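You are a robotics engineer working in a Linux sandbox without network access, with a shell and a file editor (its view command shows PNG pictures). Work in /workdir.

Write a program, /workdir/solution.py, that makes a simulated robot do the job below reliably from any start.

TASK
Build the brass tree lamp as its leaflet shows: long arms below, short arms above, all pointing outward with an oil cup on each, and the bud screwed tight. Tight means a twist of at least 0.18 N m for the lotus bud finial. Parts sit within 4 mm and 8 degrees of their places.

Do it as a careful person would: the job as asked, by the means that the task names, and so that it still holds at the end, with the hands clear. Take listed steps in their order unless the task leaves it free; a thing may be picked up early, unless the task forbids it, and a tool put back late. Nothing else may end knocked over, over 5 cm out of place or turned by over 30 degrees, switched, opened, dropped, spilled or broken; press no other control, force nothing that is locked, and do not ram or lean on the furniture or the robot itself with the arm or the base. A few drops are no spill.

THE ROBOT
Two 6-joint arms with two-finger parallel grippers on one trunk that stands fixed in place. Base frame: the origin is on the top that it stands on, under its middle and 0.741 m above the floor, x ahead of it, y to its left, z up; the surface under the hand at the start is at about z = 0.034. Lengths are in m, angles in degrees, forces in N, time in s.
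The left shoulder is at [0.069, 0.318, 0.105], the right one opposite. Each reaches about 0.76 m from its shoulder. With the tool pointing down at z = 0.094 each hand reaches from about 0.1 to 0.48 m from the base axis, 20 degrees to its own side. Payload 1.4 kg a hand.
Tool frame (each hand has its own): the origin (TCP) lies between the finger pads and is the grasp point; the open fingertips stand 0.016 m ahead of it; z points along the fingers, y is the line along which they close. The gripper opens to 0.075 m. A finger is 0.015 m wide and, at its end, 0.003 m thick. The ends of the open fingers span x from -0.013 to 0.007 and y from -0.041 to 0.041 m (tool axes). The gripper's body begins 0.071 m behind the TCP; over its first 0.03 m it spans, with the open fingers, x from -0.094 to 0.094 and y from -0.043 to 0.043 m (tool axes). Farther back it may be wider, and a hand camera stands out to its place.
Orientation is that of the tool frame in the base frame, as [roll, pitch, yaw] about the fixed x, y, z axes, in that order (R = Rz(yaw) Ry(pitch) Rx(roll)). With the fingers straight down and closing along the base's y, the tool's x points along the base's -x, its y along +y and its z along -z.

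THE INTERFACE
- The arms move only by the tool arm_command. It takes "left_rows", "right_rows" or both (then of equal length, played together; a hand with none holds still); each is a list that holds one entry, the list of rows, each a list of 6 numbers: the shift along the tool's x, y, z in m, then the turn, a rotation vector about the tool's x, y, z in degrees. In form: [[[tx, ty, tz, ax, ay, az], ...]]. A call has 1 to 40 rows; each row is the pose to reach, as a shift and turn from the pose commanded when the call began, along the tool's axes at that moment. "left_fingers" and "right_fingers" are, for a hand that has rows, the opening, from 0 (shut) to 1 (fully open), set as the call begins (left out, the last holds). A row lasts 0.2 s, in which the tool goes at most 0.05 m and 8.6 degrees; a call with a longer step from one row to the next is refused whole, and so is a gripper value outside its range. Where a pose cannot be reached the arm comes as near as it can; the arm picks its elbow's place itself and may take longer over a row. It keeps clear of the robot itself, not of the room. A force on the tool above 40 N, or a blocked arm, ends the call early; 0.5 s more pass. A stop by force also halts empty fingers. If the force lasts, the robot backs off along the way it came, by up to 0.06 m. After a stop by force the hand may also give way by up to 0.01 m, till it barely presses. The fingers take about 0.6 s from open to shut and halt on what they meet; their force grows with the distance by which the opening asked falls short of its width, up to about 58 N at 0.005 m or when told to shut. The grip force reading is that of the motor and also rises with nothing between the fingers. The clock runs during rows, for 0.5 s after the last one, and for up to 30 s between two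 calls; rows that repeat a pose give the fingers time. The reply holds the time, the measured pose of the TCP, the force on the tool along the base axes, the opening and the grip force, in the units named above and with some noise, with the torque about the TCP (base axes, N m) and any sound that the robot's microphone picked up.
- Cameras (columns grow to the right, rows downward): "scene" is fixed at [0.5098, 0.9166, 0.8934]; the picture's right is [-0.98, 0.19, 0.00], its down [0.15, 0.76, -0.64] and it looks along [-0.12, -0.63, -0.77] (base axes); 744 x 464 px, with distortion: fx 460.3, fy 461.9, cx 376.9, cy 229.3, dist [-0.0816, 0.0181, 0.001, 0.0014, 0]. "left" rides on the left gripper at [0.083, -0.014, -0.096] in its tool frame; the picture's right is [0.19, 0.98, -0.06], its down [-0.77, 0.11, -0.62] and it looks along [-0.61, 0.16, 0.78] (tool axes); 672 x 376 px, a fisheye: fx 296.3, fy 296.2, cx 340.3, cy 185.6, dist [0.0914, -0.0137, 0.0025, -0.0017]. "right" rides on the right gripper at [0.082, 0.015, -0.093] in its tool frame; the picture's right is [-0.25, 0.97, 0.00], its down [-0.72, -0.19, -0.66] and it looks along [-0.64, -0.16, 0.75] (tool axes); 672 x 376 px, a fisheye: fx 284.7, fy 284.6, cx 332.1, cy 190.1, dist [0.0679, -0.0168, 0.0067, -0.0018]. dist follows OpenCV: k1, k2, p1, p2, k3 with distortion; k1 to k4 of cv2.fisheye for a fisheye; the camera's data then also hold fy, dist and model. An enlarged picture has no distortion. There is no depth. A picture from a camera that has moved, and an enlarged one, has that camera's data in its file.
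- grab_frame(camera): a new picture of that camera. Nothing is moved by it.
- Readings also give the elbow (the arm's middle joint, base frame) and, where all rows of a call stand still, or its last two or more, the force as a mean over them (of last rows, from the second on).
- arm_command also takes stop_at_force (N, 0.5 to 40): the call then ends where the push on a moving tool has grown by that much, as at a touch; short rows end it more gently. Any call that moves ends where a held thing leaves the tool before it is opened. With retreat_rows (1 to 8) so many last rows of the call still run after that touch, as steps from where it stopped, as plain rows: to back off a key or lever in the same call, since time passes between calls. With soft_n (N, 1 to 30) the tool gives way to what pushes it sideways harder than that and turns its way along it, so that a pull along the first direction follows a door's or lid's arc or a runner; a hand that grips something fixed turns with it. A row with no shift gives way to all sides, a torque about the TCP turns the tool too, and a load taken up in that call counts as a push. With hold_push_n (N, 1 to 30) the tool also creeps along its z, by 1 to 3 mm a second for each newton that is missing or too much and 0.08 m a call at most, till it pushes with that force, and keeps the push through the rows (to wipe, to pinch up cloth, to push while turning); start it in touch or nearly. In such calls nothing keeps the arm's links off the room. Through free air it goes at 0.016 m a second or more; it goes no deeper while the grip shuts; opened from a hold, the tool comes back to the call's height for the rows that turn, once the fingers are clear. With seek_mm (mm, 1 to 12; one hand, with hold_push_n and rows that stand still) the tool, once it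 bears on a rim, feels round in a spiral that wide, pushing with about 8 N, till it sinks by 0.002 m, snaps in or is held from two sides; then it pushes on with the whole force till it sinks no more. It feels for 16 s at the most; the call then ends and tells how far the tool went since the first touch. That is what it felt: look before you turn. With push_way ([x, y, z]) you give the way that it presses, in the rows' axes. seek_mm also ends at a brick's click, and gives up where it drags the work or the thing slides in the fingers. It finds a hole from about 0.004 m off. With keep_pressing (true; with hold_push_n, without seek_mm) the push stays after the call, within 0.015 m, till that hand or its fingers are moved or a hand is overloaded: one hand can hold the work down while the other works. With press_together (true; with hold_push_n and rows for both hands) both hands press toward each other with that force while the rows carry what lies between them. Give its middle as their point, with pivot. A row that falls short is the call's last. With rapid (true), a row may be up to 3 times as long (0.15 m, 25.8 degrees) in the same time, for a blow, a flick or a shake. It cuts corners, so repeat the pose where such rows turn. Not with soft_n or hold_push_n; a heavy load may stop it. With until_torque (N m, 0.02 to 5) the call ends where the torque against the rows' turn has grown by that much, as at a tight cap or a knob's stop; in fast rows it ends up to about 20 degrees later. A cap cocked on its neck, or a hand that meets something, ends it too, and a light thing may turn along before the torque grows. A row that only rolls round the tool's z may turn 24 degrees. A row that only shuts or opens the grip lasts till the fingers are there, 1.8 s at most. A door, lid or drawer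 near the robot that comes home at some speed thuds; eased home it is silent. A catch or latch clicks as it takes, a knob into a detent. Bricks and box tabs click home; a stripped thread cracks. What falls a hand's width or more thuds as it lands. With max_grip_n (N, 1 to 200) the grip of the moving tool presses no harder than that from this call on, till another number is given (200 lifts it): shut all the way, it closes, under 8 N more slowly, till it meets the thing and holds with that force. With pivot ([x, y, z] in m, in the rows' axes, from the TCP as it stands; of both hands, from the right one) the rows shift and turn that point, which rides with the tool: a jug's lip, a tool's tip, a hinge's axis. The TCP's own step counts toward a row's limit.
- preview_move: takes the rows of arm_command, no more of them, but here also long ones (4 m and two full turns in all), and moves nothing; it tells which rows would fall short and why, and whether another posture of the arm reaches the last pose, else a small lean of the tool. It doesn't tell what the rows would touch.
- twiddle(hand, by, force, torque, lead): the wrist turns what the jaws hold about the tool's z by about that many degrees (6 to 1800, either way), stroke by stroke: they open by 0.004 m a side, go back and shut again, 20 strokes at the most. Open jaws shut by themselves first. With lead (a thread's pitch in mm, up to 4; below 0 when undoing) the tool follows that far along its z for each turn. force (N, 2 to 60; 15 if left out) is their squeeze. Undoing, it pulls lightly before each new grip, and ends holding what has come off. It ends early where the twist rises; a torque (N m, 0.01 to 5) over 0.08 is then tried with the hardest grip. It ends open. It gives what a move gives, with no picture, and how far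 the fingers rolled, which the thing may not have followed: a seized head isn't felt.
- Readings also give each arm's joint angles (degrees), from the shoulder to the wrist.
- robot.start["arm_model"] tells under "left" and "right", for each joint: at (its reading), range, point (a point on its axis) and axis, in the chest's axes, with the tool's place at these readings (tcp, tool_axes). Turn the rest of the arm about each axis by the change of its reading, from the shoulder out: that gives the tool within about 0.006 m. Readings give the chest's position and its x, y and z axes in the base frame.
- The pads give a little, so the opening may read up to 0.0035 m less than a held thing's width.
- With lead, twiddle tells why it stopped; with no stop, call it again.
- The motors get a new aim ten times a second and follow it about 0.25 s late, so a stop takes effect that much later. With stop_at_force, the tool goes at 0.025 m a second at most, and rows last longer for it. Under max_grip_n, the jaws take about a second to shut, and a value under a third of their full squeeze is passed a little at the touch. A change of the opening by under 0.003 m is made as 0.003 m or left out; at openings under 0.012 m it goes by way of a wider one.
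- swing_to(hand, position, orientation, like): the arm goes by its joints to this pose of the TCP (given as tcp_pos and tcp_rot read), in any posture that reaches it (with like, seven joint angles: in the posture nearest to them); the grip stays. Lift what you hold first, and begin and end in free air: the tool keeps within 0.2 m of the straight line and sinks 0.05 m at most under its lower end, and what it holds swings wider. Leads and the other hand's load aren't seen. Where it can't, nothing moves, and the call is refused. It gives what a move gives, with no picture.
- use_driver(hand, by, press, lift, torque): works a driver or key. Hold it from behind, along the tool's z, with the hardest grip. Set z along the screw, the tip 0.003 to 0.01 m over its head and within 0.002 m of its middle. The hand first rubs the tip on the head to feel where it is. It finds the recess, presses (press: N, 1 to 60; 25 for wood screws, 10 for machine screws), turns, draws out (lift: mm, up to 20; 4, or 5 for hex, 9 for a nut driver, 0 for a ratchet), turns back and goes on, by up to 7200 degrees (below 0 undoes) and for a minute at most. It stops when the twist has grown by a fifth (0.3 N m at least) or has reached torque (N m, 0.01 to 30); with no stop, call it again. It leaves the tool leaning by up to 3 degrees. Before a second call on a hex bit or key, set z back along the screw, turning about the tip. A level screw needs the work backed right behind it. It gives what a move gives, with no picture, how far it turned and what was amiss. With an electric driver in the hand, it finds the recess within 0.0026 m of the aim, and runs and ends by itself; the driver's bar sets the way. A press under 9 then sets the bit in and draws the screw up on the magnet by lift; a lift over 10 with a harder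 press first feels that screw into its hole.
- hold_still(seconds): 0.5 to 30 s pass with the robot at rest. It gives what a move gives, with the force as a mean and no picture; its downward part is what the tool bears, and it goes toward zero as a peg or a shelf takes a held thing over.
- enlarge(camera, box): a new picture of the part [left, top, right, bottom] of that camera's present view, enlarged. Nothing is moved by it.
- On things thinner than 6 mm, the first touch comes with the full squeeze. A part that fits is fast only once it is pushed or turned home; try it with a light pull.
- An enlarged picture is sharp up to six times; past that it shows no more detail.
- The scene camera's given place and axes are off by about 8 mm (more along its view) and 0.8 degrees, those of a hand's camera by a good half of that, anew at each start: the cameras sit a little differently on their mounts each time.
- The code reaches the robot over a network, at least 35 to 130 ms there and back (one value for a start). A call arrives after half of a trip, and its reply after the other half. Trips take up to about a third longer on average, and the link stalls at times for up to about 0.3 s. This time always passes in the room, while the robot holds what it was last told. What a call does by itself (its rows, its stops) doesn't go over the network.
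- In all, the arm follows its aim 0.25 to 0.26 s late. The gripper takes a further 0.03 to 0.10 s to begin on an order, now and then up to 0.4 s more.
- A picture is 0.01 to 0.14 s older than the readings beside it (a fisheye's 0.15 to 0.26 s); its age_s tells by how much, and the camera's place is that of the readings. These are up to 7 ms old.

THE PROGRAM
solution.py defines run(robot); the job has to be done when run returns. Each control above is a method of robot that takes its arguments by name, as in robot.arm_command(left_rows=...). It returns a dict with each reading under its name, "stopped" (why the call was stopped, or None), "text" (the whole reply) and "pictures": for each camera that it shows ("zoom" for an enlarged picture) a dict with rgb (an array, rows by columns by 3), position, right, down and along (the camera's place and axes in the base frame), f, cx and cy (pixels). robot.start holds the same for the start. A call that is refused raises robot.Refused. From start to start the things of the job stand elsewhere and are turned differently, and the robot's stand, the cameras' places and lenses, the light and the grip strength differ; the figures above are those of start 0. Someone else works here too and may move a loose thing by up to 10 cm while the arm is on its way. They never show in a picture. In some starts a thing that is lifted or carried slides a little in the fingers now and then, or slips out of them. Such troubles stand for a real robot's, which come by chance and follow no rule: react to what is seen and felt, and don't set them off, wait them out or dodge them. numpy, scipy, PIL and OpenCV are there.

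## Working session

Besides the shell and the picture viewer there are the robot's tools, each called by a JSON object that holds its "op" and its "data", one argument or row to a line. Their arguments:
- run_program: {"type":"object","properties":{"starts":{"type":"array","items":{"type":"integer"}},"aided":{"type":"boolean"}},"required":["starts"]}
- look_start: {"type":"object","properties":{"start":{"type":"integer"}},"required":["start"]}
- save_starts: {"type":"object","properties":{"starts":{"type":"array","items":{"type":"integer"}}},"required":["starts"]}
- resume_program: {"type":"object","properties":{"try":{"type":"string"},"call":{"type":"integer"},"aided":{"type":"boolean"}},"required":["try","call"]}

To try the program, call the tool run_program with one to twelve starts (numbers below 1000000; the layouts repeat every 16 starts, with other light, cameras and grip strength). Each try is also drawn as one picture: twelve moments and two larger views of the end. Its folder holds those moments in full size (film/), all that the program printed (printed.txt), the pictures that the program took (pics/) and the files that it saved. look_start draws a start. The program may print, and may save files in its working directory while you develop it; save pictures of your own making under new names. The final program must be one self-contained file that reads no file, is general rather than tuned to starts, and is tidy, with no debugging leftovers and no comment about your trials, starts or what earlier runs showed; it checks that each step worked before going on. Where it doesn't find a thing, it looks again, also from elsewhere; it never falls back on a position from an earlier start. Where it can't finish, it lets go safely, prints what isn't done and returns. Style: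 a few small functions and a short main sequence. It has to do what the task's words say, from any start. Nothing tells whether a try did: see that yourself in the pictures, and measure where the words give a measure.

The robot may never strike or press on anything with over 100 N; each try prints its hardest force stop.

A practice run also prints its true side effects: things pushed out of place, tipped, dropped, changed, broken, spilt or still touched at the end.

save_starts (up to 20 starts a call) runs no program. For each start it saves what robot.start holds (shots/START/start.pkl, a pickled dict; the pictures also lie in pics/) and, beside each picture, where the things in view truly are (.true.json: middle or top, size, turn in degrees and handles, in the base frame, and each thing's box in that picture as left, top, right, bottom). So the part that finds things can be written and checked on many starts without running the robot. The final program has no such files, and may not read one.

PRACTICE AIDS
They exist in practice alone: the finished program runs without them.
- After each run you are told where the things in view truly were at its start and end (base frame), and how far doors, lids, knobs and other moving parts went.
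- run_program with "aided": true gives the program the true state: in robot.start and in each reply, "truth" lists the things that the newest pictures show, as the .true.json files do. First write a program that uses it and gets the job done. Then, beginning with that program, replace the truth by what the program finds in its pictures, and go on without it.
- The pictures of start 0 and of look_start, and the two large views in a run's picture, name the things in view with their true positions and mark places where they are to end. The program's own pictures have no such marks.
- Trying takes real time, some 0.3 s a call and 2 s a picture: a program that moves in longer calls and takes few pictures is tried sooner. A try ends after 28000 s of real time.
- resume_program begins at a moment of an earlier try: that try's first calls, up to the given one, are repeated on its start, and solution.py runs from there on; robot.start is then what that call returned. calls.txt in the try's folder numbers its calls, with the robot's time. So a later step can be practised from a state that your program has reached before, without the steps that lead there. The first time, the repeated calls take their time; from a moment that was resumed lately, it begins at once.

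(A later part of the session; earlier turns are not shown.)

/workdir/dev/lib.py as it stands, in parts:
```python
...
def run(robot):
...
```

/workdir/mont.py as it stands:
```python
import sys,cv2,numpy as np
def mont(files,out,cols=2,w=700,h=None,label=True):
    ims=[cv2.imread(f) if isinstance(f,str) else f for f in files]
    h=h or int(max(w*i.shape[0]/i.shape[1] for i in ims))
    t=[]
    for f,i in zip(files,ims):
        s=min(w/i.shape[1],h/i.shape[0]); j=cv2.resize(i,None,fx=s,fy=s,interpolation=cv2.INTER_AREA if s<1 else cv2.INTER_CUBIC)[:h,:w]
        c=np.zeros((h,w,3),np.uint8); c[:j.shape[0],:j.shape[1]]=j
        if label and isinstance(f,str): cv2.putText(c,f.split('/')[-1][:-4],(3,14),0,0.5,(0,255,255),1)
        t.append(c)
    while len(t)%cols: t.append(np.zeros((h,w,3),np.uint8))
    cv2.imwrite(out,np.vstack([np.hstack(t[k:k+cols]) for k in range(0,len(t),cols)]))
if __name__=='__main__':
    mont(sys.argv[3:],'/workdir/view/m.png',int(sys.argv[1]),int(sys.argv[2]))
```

View /workdir/view/m.png

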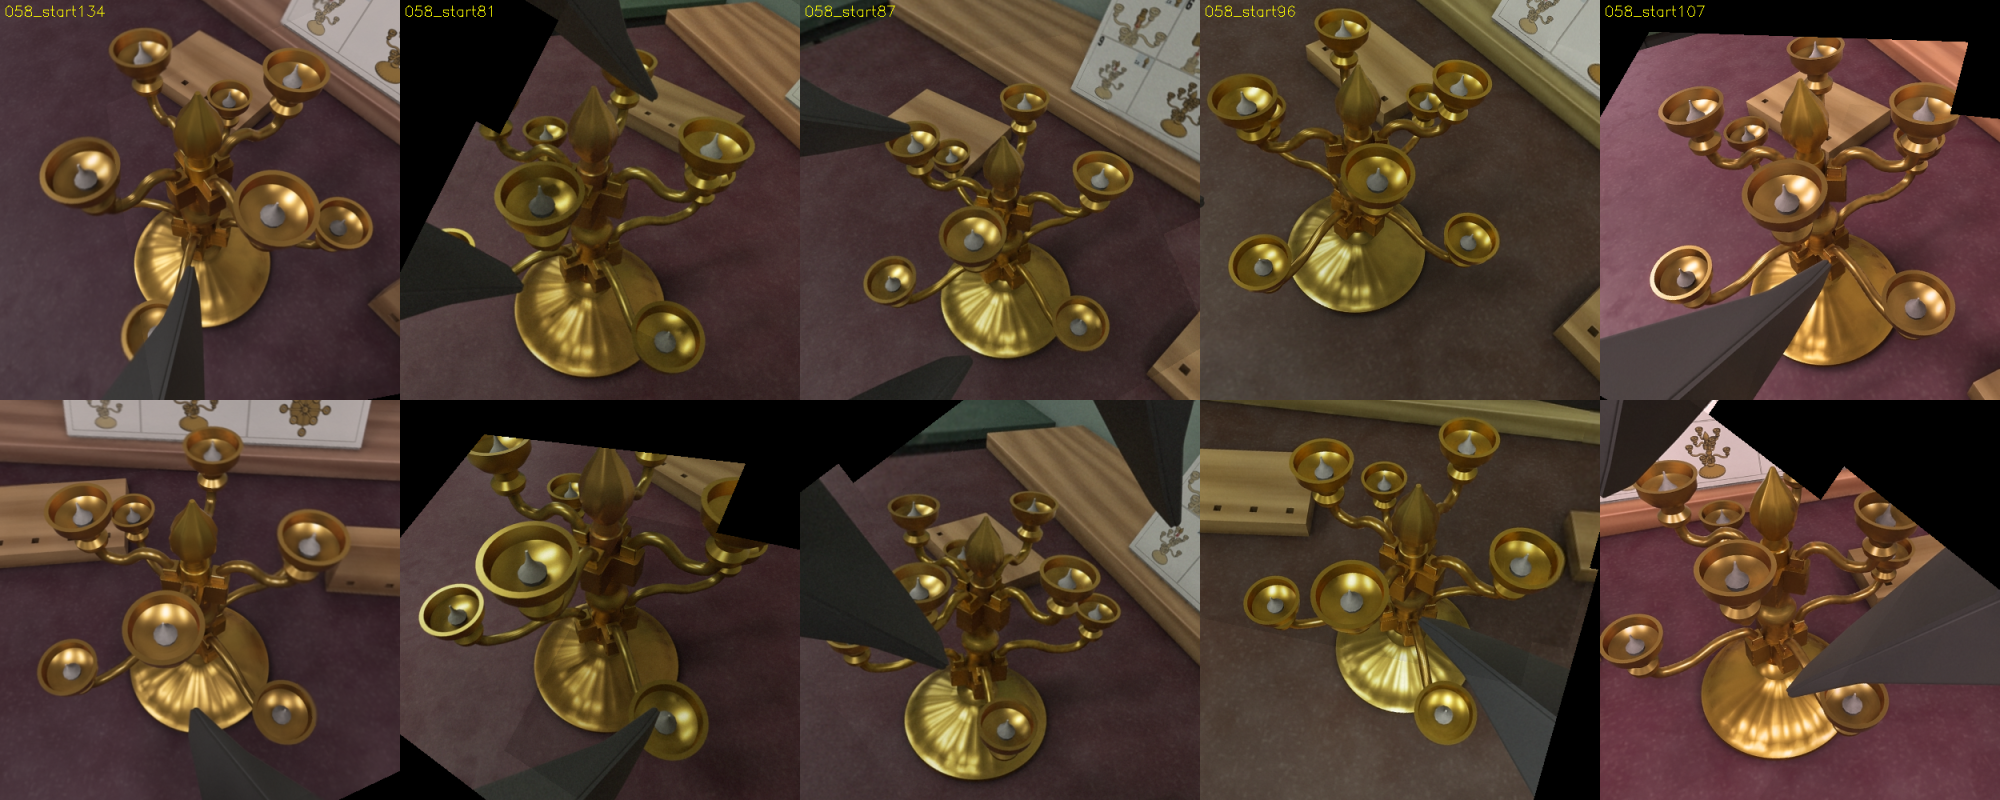

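{"op": "run_program", "data": {
  "starts": [110,82,84,104,93]
}}

```text
start 110: the program ran to its end; ended at 2982 s after 1467 calls; force stops 0; side effects: none; picture: runs/059_start110/film.png
truly, at the start (base frame, m): lamp foot middle [0.396, 0.252, 0.086], turned 103.0 degrees; large cross middle [0.15, 0.358, 0.002], turned -168.0 degrees; long lamp arm middle [0.454, 0.407, 0.023], turned 175.0 degrees; oil cup middle [0.298, 0.441, 0.007], turned 139.0 degrees; long lamp arm middle [0.488, 0.651, -0.002], turned 26.0 degrees; oil cup middle [0.176, 0.457, 0.007], turned -118.0 degrees; long lamp arm middle [0.254, 0.642, -0.002], turned -172.0 degrees; oil cup middle [0.319, 0.522, 0.007], turned 55.0 degrees; long lamp arm middle [0.563, 0.503, -0.002], turned -85.0 degrees; oil cup middle [0.374, 0.124, 0.007], turned 26.0 degrees; small cross middle [0.242, 0.364, 0.002], turned 25.0 degrees; short lamp arm middle [0.122, -0.078, -0.002], turned 26.0 degrees; oil cup middle [0.262, 0.082, 0.007], turned -14.0 degrees; short lamp arm middle [0.256, -0.212, -0.002], turned -11.0 degrees; oil cup middle [0.045, 0.147, 0.007], turned -67.0 degrees; short lamp arm middle [0.524, 0.229, -0.002], turned 105.0 degrees
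truly, at the end (base frame, m): lamp foot middle [0.397, 0.261, 0.086], turned 105.0 degrees; large cross middle [0.397, 0.261, 0.07], turned -166.0 degrees; long lamp arm middle [0.33, 0.244, 0.09], turned -166.0 degrees; oil cup middle [0.462, 0.224, 0.212], turned 158.0 degrees; long lamp arm middle [0.464, 0.278, 0.09], turned 14.0 degrees; oil cup middle [0.359, 0.196, 0.212], turned 123.0 degrees; long lamp arm middle [0.414, 0.194, 0.09], turned -76.0 degrees; oil cup middle [0.435, 0.327, 0.212], turned 74.0 degrees; long lamp arm middle [0.38, 0.328, 0.09], turned 104.0 degrees; oil cup middle [0.425, 0.152, 0.125], turned 4.0 degrees; small cross middle [0.397, 0.262, 0.156], turned 60.0 degrees; short lamp arm middle [0.421, 0.304, 0.176], turned 60.0 degrees; oil cup middle [0.287, 0.233, 0.125], turned 27.0 degrees; short lamp arm middle [0.439, 0.237, 0.176], turned -30.0 degrees; oil cup middle [0.331, 0.3, 0.212], turned -8.0 degrees; short lamp arm middle [0.372, 0.219, 0.176], turned -120.0 degrees
Setback: the spacer slipped from the fingers
Setback: the long arm is not where it should be
Setback: the spacer slipped from the fingers
Setback: the short arm slipped from the fingers
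The lamp is built, and the bud bore 0.36 N m.

start 82: the program ran to its end; ended at 2578 s after 1277 calls; force stops 0; side effects: none; picture: runs/059_start82/film.png
truly, at the start (base frame, m): lamp foot middle [0.367, 0.165, 0.081], turned 154.0 degrees; large cross middle [0.414, 0.357, 0.002], turned -107.0 degrees; long lamp arm middle [0.748, 0.378, -0.002], turned 165.0 degrees; oil cup middle [0.564, 0.579, 0.006], turned -90.0 degrees; long lamp arm middle [0.253, 0.416, -0.002], turned -170.0 degrees; oil cup middle [0.38, 0.523, 0.006], turned 87.0 degrees; long lamp arm middle [0.57, 0.509, -0.002], turned 76.0 degrees; oil cup middle [0.523, 0.365, 0.006], turned -96.0 degrees; long lamp arm middle [0.476, 0.229, -0.002], turned 38.0 degrees; oil cup middle [0.142, 0.234, 0.006], turned 69.0 degrees; small cross middle [0.293, 0.305, 0.002], turned 55.0 degrees; short lamp arm middle [0.544, 0.009, -0.001], turned 147.0 degrees; oil cup middle [0.114, 0.098, 0.006], turned -27.0 degrees; short lamp arm middle [0.505, 0.125, -0.001], turned -39.0 degrees; oil cup middle [0.073, -0.14, 0.006], turned 115.0 degrees; short lamp arm middle [0.359, -0.186, -0.001], turned 169.0 degrees
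truly, at the end (base frame, m): lamp foot middle [0.366, 0.17, 0.081], turned 153.0 degrees; large cross middle [0.367, 0.17, 0.066], turned -118.0 degrees; long lamp arm middle [0.309, 0.201, 0.085], turned 152.0 degrees; oil cup middle [0.461, 0.12, 0.118], turned -156.0 degrees; long lamp arm middle [0.336, 0.113, 0.085], turned -118.0 degrees; oil cup middle [0.272, 0.22, 0.118], turned 16.0 degrees; long lamp arm middle [0.397, 0.228, 0.085], turned 62.0 degrees; oil cup middle [0.416, 0.264, 0.118], turned -114.0 degrees; long lamp arm middle [0.424, 0.14, 0.085], turned -28.0 degrees; oil cup middle [0.298, 0.15, 0.2], turned -69.0 degrees; small cross middle [0.366, 0.17, 0.147], turned 106.0 degrees; short lamp arm middle [0.379, 0.126, 0.166], turned -74.0 degrees; oil cup middle [0.317, 0.075, 0.118], turned -97.0 degrees; short lamp arm middle [0.354, 0.215, 0.166], turned 106.0 degrees; oil cup middle [0.347, 0.238, 0.2], turned -143.0 degrees; oil cup middle [0.435, 0.19, 0.2], turned -60.0 degrees
Setback: the short arm slipped from the fingers
The lamp is built, and the bud bore 0.34 N m.

start 84: the program ran to its end; ended at 2655 s after 1300 calls; force stops 1, the hardest at 42 N; side effects: none; picture: runs/059_start84/film.png
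truly, at the start (base frame, m): lamp foot middle [0.304, 0.093, 0.089], turned -100.0 degrees; large cross middle [0.324, -0.034, 0.002], turned -67.0 degrees; long lamp arm middle [0.338, 0.197, -0.001], turned -169.0 degrees; oil cup middle [0.214, 0.495, 0.007], turned 126.0 degrees; long lamp arm middle [0.207, 0.177, -0.001], turned -73.0 degrees; oil cup middle [0.113, 0.061, 0.007], turned -30.0 degrees; long lamp arm middle [0.529, 0.215, -0.001], turned 11.0 degrees; oil cup middle [0.563, 0.289, 0.007], turned -138.0 degrees; long lamp arm middle [0.205, 0.348, -0.001], turned 12.0 degrees; oil cup middle [0.219, 0.39, 0.007], turned 13.0 degrees; small cross middle [0.5, 0.5, 0.002], turned 10.0 degrees; short lamp arm middle [0.404, -0.334, -0.001], turned 123.0 degrees; oil cup middle [0.508, 0.06, 0.007], turned 9.0 degrees; short lamp arm middle [0.443, -0.125, 0.028], turned 3.0 degrees; oil cup middle [0.278, -0.23, 0.007], turned -9.0 degrees; short lamp arm middle [0.306, -0.117, -0.001], turned 1.0 degrees
truly, at the end (base frame, m): lamp foot middle [0.307, 0.094, 0.089], turned -99.0 degrees; large cross middle [0.307, 0.094, 0.073], turned -7.0 degrees; long lamp arm middle [0.299, 0.023, 0.094], turned -97.0 degrees; oil cup middle [0.32, 0.21, 0.13], turned 95.0 degrees; long lamp arm middle [0.236, 0.102, 0.094], turned 173.0 degrees; oil cup middle [0.244, 0.049, 0.219], turned -82.0 degrees; long lamp arm middle [0.378, 0.086, 0.094], turned -7.0 degrees; oil cup middle [0.262, 0.157, 0.219], turned 168.0 degrees; long lamp arm middle [0.315, 0.165, 0.094], turned 83.0 degrees; oil cup middle [0.37, 0.14, 0.219], turned -108.0 degrees; small cross middle [0.307, 0.094, 0.161], turned -54.0 degrees; short lamp arm middle [0.277, 0.136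, 0.183], turned 126.0 degrees; oil cup middle [0.353, 0.031, 0.219], turned 68.0 degrees; short lamp arm middle [0.348, 0.124, 0.183], turned 36.0 degrees; oil cup middle [0.294, -0.022, 0.13], turned 13.0 degrees; short lamp arm middle [0.266, 0.065, 0.183], turned -144.0 degrees
Setback: the large cross is not where it should be
Setback: the left arm was stopped: stopped in row 3 (left hand): the force on the tool passed its limit at 42 N (the readings are from after the stop); the commanded pose is now the measured one
Setback: the bud is not where it should be
Setback: the bud is not where it should be
The lamp is built, and the bud bore 0.36 N m.

start 104: the program ran to its end; ended at 2770 s after 1402 calls; force stops 0; side effects: none; picture: runs/059_start104/film.png
truly, at the start (base frame, m): lamp foot middle [0.378, 0.232, 0.084], turned -116.0 degrees; large cross middle [0.48, 0.348, 0.002], turned 120.0 degrees; long lamp arm middle [0.817, 0.341, -0.001], turned -128.0 degrees; oil cup middle [0.187, 0.162, 0.007], turned 45.0 degrees; long lamp arm middle [0.643, 0.351, 0.026], turned -36.0 degrees; oil cup middle [0.42, 0.635, 0.007], turned 148.0 degrees; long lamp arm middle [0.45, 0.436, -0.001], turned -8.0 degrees; oil cup middle [0.595, 0.558, 0.007], turned 4.0 degrees; long lamp arm middle [0.605, 0.202, -0.001], turned 158.0 degrees; oil cup middle [0.661, 0.53, 0.007], turned 120.0 degrees; small cross middle [0.52, 0.156, 0.002], turned 75.0 degrees; oil cup middle [0.461, 0.104, 0.007], turned 81.0 degrees; short lamp arm middle [0.354, -0.148, -0.001], turned -89.0 degrees; oil cup middle [0.226, 0.243, 0.007], turned -168.0 degrees; oil cup middle [0.103, 0.018, 0.007], turned 19.0 degrees; short lamp arm middle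 [0.511, -0.003, -0.001], turned 136.0 degrees
truly, at the end (base frame, m): lamp foot middle [0.379, 0.235, 0.084], turned -116.0 degrees; large cross middle [0.38, 0.235, 0.069], turned 63.0 degrees; long lamp arm middle [0.32, 0.266, 0.088], turned 153.0 degrees; oil cup middle [0.361, 0.307, 0.205], turned 29.0 degrees; long lamp arm middle [0.439, 0.205, 0.088], turned -27.0 degrees; oil cup middle [0.43, 0.333, 0.122], turned 97.0 degrees; long lamp arm middle [0.41, 0.295, 0.088], turned 63.0 degrees; oil cup middle [0.477, 0.186, 0.122], turned -72.0 degrees; long lamp arm middle [0.349, 0.176, 0.088], turned -117.0 degrees; oil cup middle [0.398, 0.164, 0.205], turned 89.0 degrees; small cross middle [0.379, 0.236, 0.152], turned -165.0 degrees; short lamp arm middle [0.367, 0.281, 0.171], turned 105.0 degrees; oil cup middle [0.33, 0.138, 0.122], turned 47.0 degrees; short lamp arm middle [0.425, 0.248, 0.171], turned 15.0 degrees; oil cup middle [0.282, 0.285, 0.122], turned 154.0 degrees; short lamp arm middle [0.333, 0.223, 0.171], turned -165.0 degrees
Setback: the long arm is not where it should be
Setback: the large cross is not where it should be
The lamp is built, and the bud bore 0.37 N m.

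start 93: the program ran to its end; ended at 2600 s after 1270 calls; force stops 0; side effects: none; picture: runs/059_start93/film.png
truly, at the start (base frame, m): lamp foot middle [0.385, 0.166, 0.086], turned -130.0 degrees; large cross middle [0.732, 0.472, 0.004], turned 21.0 degrees; long lamp arm middle [0.562, 0.44, 0.001], turned -22.0 degrees; oil cup middle [0.412, 0.428, 0.009], turned -88.0 degrees; long lamp arm middle [0.516, 0.133, 0.001], turned -41.0 degrees; oil cup middle [0.149, 0.229, 0.009], turned -153.0 degrees; long lamp arm middle [0.373, 0.383, 0.001], turned 6.0 degrees; oil cup middle [0.615, 0.063, 0.009], turned -104.0 degrees; long lamp arm middle [0.559, 0.236, 0.001], turned 87.0 degrees; oil cup middle [0.464, 0.554, 0.009], turned -12.0 degrees; small cross middle [0.578, 0.548, 0.004], turned -149.0 degrees; short lamp arm middle [0.389, -0.143, 0.001], turned -178.0 degrees; oil cup middle [0.478, 0.053, 0.009], turned -91.0 degrees; short lamp arm middle [0.269, -0.219, 0.001], turned -133.0 degrees; oil cup middle [0.116, 0.177, 0.009], turned -161.0 degrees; short lamp arm middle [0.431, 0.007, 0.001], turned -42.0 degrees
truly, at the end (base frame, m): lamp foot middle [0.385, 0.17, 0.086], turned -130.0 degrees; large cross middle [0.385, 0.171, 0.071], turned -41.0 degrees; long lamp arm middle [0.342, 0.12, 0.09], turned -131.0 degrees; oil cup middle [0.314, 0.088, 0.124], turned -128.0 degrees; long lamp arm middle [0.334, 0.214, 0.09], turned 139.0 degrees; oil cup middle [0.382, 0.244, 0.207], turned -160.0 degrees; long lamp arm middle [0.428, 0.221, 0.09], turned 49.0 degrees; oil cup middle [0.468, 0.099, 0.124], turned -95.0 degrees; long lamp arm middle [0.435, 0.127, 0.09], turned -41.0 degrees; oil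 cup middle [0.457, 0.254, 0.123], turned -4.0 degrees; small cross middle [0.385, 0.171, 0.153], turned -177.0 degrees; short lamp arm middle [0.383, 0.218, 0.173], turned 93.0 degrees; oil cup middle [0.39, 0.098, 0.207], turned -136.0 degrees; short lamp arm middle [0.338, 0.168, 0.173], turned -177.0 degrees; oil cup middle [0.313, 0.167, 0.207], turned 134.0 degrees; short lamp arm middle [0.433, 0.173, 0.173], turned 3.0 degrees
Setback: the right arm was stopped: out of reach
Setback: the right arm was stopped: out of reach
Setback: the right arm was stopped: out of reach
Setback: the long arm is not where it should be
Setback: the cup has moved
Setback: the cup has moved
The lamp is built, and the bud bore 0.34 N m.
```

```bash
cd /workdir; md5sum solution.py; python3 dev/endview.py 059_start110:0.397:0.261 059_start82:0.366:0.17 059_start84:0.307:0.094 059_start104:0.379:0.235 059_start93:0.385:0.17 && echo done; python3 - <<E
d='runs/059_start84/'
c=[l.split() for l in open(d+'calls.txt')]
print([(l[0],l[1]) for l in c if l[3]=='swing_to'])
s=''.join(l[3][0] for l in c)
for i in range(900,len(s),100): print(i+1,c[i][1],s[i:i+100])
E
```

```text
a501b3a35ad80a9ef7cb6fc93c0a2b68  solution.py
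done
[('2', '1.0'), ('5', '5.8'), ('239', '388.3'), ('1245', '2573.0'), ('1267', '2601.3')]
901 1789.0 eaaaaaaaaeeaaeeaaaeaaaaaeaaeaaaeeaaaaaaeeaaeeaaaaeaaaaeaaeaaaeeaaaaaaaaeeaaeeaaaeaaaaaeaaaaeeeaeeeae
1001 1981.5 eeaaeeeaeeeaaaeaaaaaeaaaaeeeaeeeaaeeeaeeeaeeeaaaaeaaaaeaaeaaaaaeeaaaaaaaaaeeaaaaaaeeaaaaaaaeeaaeeaaa
1101 2187.8 aaaaaaaaaaeaaaaaaaaaaaaaaaaaaaaaaaaaaaaaaeaaaaaaaaaaaaaaaaaaaaaaaaaaaaaaeaaaaaaaaaaaaaaaaaaaaaaaaaaa
1201 2459.2 aaaeaaaaaaaaaaaaaaaaaaaaaaaaaaaaaaeaaaaaaaaasaaaaaaaaaaaaaaaaaaaaasaaeeeaeeeaeeeaaeeeaaeeeaaeeeaaaaa
```

View /workdir/view/m.png

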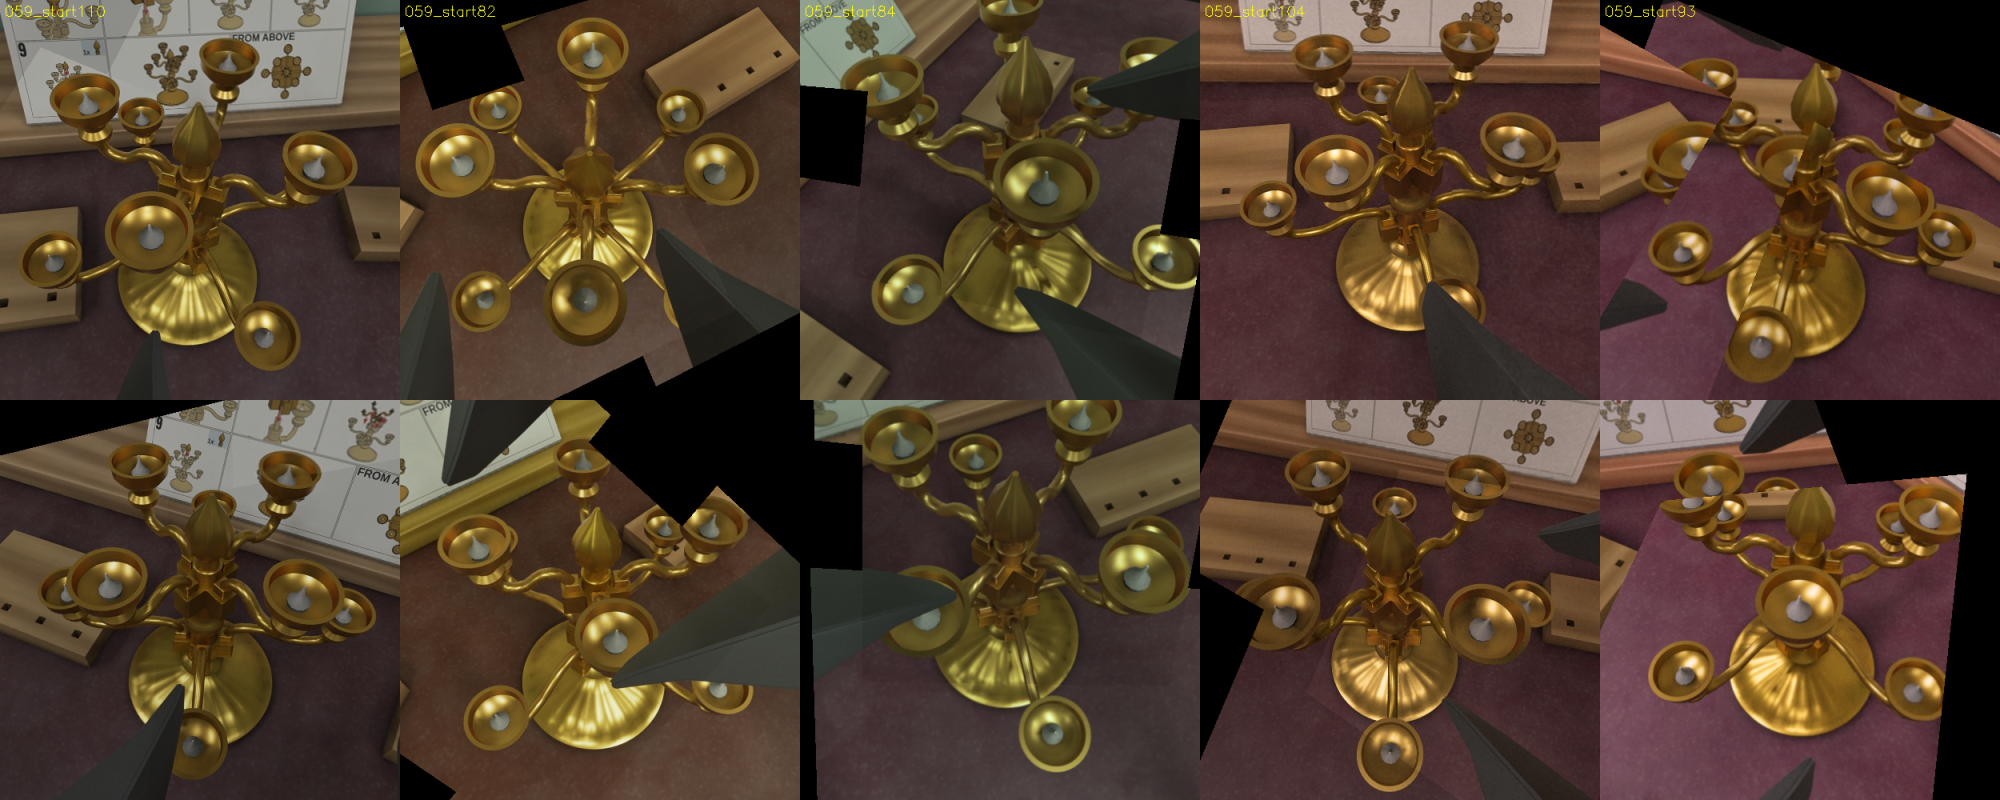

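```bash
cd /workdir; sed -n 200,260p runs/059_start84/calls.txt | awk '{printf "%s:%s:%s ", $1,$2,substr($4,1,1)}' | fold -w 220; echo; python3 - <<E
import os,subprocess
d='runs/059_start84/'
z=sorted(int(f.split('_')[0]) for f in os.listdir(d+'pics') if f.endswith('zoom.png'))
c=[l.split() for l in open(d+'calls.txt') if 'enlarge' in l]
P=[(int(a[0]),b) for a,b in zip(c,z)]
sel=[p for p in P if p[0]<239][-5:]+[p for p in P if p[0]>239][:3]
print(sel)
subprocess.run(['python3','mont.py','4','390']+[d+'pics/%03d_zoom.png'%b for a,b in sel])
E
```

```text
200:302.7:a 201:305.1:a 202:307.7:a 203:310.1:a 204:312.7:a 205:315.3:a 206:317.7:a 207:320.1:a 208:322.5:a 209:324.9:a 210:325.9:a 211:326.9:a 212:327.8:a 213:328.8:a 214:329.8:a 215:330.8:a 216:331.8:a 217:332.8:a 218:
333.8:a 219:334.8:a 220:335.8:a 221:338.2:a 222:340.8:a 223:343.1:a 224:345.8:a 225:348.2:a 226:350.8:a 227:353.2:a 228:355.8:a 229:358.2:a 230:359.0:a 231:359.0:e 232:359.1:e 233:360.7:a 234:364.5:a 235:364.5:e 236:364.
6:e 237:385.5:a 238:386.6:a 239:388.3:s 240:390.5:a 241:393.3:a 242:393.4:e 243:396.9:a 244:399.3:a 245:401.7:a 246:404.6:a 247:404.6:e 248:405.8:a 249:409.4:a 250:409.4:e 251:413.0:a 252:417.1:a 253:419.1:a 254:419.2:e 
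255:419.3:e 256:422.5:a 257:424.9:a 258:427.3:a 259:429.7:a 260:430.7:a 
[(194, 223), (231, 264), (232, 265), (235, 268), (236, 269), (242, 276), (247, 281), (250, 285)]
```

View /workdir/view/m.png

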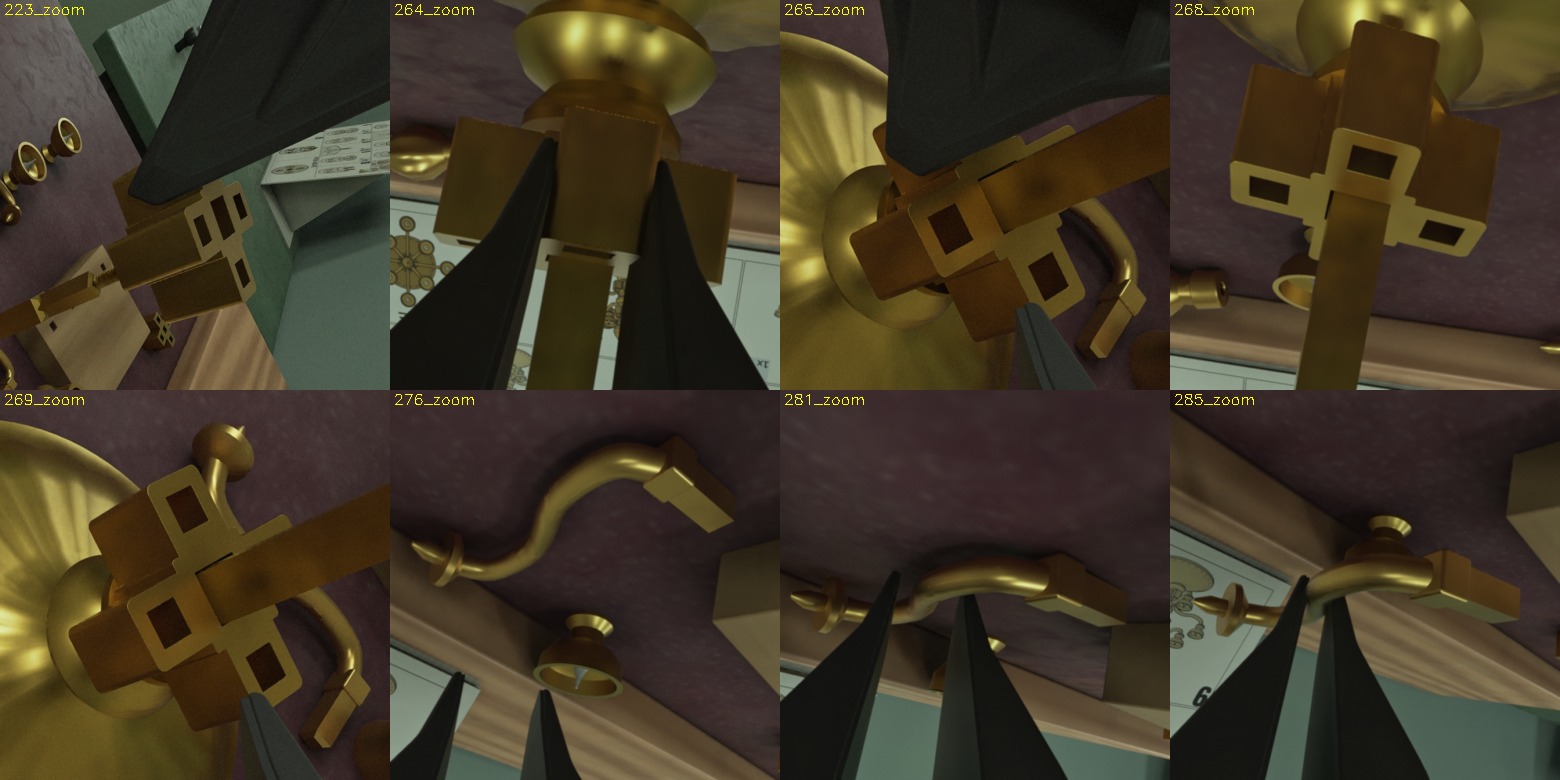

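```bash
cd /workdir; cp solution.py solution_final_059.py.bak; cat > solution.py <<'E'
def run(robot):
    print(robot.start["text"])
    for c in ("scene","left","right"):
        robot.grab_frame(camera=c)
E
```

```text
(no output)
```

{"op": "resume_program", "data": {
  "try": "059_start84",
  "call": 238,
  "aided": true
}}

```text
start 84: the program ran to its end; ended at 387 s after 3 calls; force stops 1, the hardest at 42 N; side effects: the hand isn't clear of tl foot; picture: runs/060_start84/film.png
truly, at the start (base frame, m): lamp foot middle [0.304, 0.093, 0.089], turned -100.0 degrees; large cross middle [0.324, -0.034, 0.002], turned -67.0 degrees; long lamp arm middle [0.338, 0.197, -0.001], turned -169.0 degrees; oil cup middle [0.214, 0.495, 0.007], turned 126.0 degrees; long lamp arm middle [0.207, 0.177, -0.001], turned -73.0 degrees; oil cup middle [0.113, 0.061, 0.007], turned -30.0 degrees; long lamp arm middle [0.529, 0.215, -0.001], turned 11.0 degrees; oil cup middle [0.563, 0.289, 0.007], turned -138.0 degrees; long lamp arm middle [0.205, 0.348, -0.001], turned 12.0 degrees; oil cup middle [0.219, 0.39, 0.007], turned 13.0 degrees; small cross middle [0.5, 0.5, 0.002], turned 10.0 degrees; short lamp arm middle [0.404, -0.334, -0.001], turned 123.0 degrees; oil cup middle [0.508, 0.06, 0.007], turned 9.0 degrees; short lamp arm middle [0.443, -0.125, 0.028], turned 3.0 degrees; oil cup middle [0.278, -0.23, 0.007], turned -9.0 degrees; short lamp arm middle [0.306, -0.117, -0.001], turned 1.0 degrees
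truly, at the end (base frame, m): lamp foot middle [0.308, 0.091, 0.089], turned -100.0 degrees; large cross middle [0.308, 0.091, 0.073], turned -9.0 degrees; long lamp arm middle [0.338, 0.197, -0.001], turned -169.0 degrees; oil cup middle [0.214, 0.495, 0.007], turned 126.0 degrees; long lamp arm middle [0.207, 0.177, -0.001], turned -73.0 degrees; oil cup middle [0.113, 0.061, 0.007], turned -30.0 degrees; long lamp arm middle [0.529, 0.215, -0.001], turned 11.0 degrees; oil cup middle [0.563, 0.289, 0.007], turned -138.0 degrees; long lamp arm middle [0.205, 0.348, -0.001], turned 12.0 degrees; oil cup middle [0.219, 0.39, 0.007], turned 13.0 degrees; small cross middle [0.5, 0.5, 0.002], turned 10.0 degrees; short lamp arm middle [0.404, -0.334, -0.001], turned 123.0 degrees; oil cup middle [0.508, 0.06, 0.007], turned 9.0 degrees; short lamp arm middle [0.443, -0.125, 0.028], turned 3.0 degrees; oil cup middle [0.278, -0.23, 0.007], turned -9.0 degrees; short lamp arm middle [0.306, -0.117, -0.001], turned 1.0 degrees
time_s: 386.6
left_tcp_pos: [0.2647, 0.0832, 0.1664]
left_tcp_rot: [-175.5, 43.6, 171.8]
left_ft_force: [0.3, -0.6, -0.3]
left_mean force: [-0.03, -0.07, -0.28]
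left_torque: [0.01, 0.01, 0.02]
left_opening: 0.0205
left_grip_force: 0.0
left_joint angles: [57.0, -18.8, 0.0, 117.5, 45.9, 117.7, 38.0]
left_elbow: [0.0238, 0.355, 0.3549]
right_tcp_pos: [0.258, -0.3062, 0.3932]
right_tcp_rot: [-175.8, 71.4, -178.2]
right_ft_force: [-0.3, 1.2, 0.3]
right_mean force: [0.06, 0.4, -0.52]
right_torque: [0.03, 0.0, 0.0]
right_opening: 0.075
right_grip_force: 0.0
right_joint angles: [1.6, -41.7, 0.0, 89.3, 61.1, 94.1, -0.1]
right_elbow: [-0.096, -0.304, 0.3019]
left joints allow a turn about the tool's z of: [170.0, -80.0]
chest position: [0.0, -0.0001, 0.105]
chest axes: [[1.0, 0.0, 0.0], [0.0, 1.0, 0.0], [0.0, 0.0, 1.0]]
stops so far: 1, the hardest at 42 N
```

```bash
cd /workdir; cp solution_final_059.py.bak solution.py; md5sum solution.py; ls -d runs/060*
```

```text
a501b3a35ad80a9ef7cb6fc93c0a2b68  solution.py
runs/060_start84
```

```bash
cd /workdir; sed -n 116,200p runs/059_start84/calls.txt | awk '{printf "%s:%.1f:%s ", $1,$2-p,substr($4,1,1);p=$2}' | fold -w 220; echo; python3 - <<E
import os,subprocess
d='runs/059_start84/'
z=sorted(int(f.split('_')[0]) for f in os.listdir(d+'pics') if f.endswith('zoom.png'))
c=[l.split() for l in open(d+'calls.txt') if 'enlarge' in l]
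P=[(int(a[0]),b) for a,b in zip(c,z)]
sel=[p for p in P if p[0]<200][-8:]
print(sel)
subprocess.run(['python3','mont.py','4','390']+[d+'pics/%03d_zoom.png'%b for a,b in sel])
E
```

```text
116:111.8:e 117:0.0:e 118:4.7:a 119:31.2:a 120:1.3:a 121:1.6:a 122:4.6:a 123:1.0:a 124:0.1:e 125:3.6:a 126:2.8:a 127:0.1:e 128:1.7:a 129:4.0:a 130:1.5:a 131:4.7:a 132:1.2:a 133:4.5:a 134:0.1:e 135:0.1:e 136:0.1:e 137:2.6
:a 138:0.1:e 139:0.1:e 140:0.1:e 141:3.2:a 142:0.1:e 143:0.1:e 144:0.1:e 145:4.7:a 146:1.0:a 147:0.0:e 148:0.1:e 149:0.1:e 150:2.9:a 151:0.1:e 152:0.2:e 153:0.1:e 154:4.6:a 155:1.2:a 156:11.3:a 157:1.2:a 158:3.0:a 159:2.
2:a 160:0.0:e 161:3.7:a 162:2.8:a 163:0.0:e 164:1.3:a 165:3.6:a 166:0.1:e 167:5.0:a 168:3.4:a 169:1.8:a 170:0.1:e 171:0.1:e 172:3.2:a 173:0.1:e 174:0.1:e 175:3.0:a 176:2.4:a 177:2.4:a 178:2.6:a 179:2.4:a 180:2.4:a 181:2.
6:a 182:2.4:a 183:2.7:a 184:2.4:a 185:2.4:a 186:2.4:a 187:1.1:a 188:3.2:a 189:4.8:a 190:0.1:e 191:0.1:e 192:2.9:a 193:0.1:e 194:0.1:e 195:3.0:a 196:2.4:a 197:2.4:a 198:2.5:a 199:2.4:a 200:2.4:a 
[(170, 196), (171, 197), (173, 199), (174, 200), (190, 219), (191, 220), (193, 222), (194, 223)]
```

```bash
cd /workdir; md5sum solution.py runs/058_start81/solution.py runs/059_start93/solution.py; grep -cE "open\(|pickle|truth|imwrite" solution.py; cat runs/058_start*/printed.txt runs/059_start*/printed.txt | cut -c1-60 | sed -E 's/the (long arm|short arm|spacer|cup|bud|large cross|small cross)/PART/; s/bore .*//; s/(left|right) arm/arm/' | sort | uniq -c
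```

```text
a501b3a35ad80a9ef7cb6fc93c0a2b68  solution.py
a501b3a35ad80a9ef7cb6fc93c0a2b68  runs/058_start81/solution.py
a501b3a35ad80a9ef7cb6fc93c0a2b68  runs/059_start93/solution.py
0
      3 Setback: PART does not slide on
      5 Setback: PART has moved
      9 Setback: PART is not where it should be
      7 Setback: PART slipped from the fingers
      1 Setback: no grip brings PART to its place
      4 Setback: the arm was stopped: out of reach
      1 Setback: the arm was stopped: stopped in row 3 (left ha
      1 Setback: the fingers missed PART
     10 The lamp is built, and PART 
```

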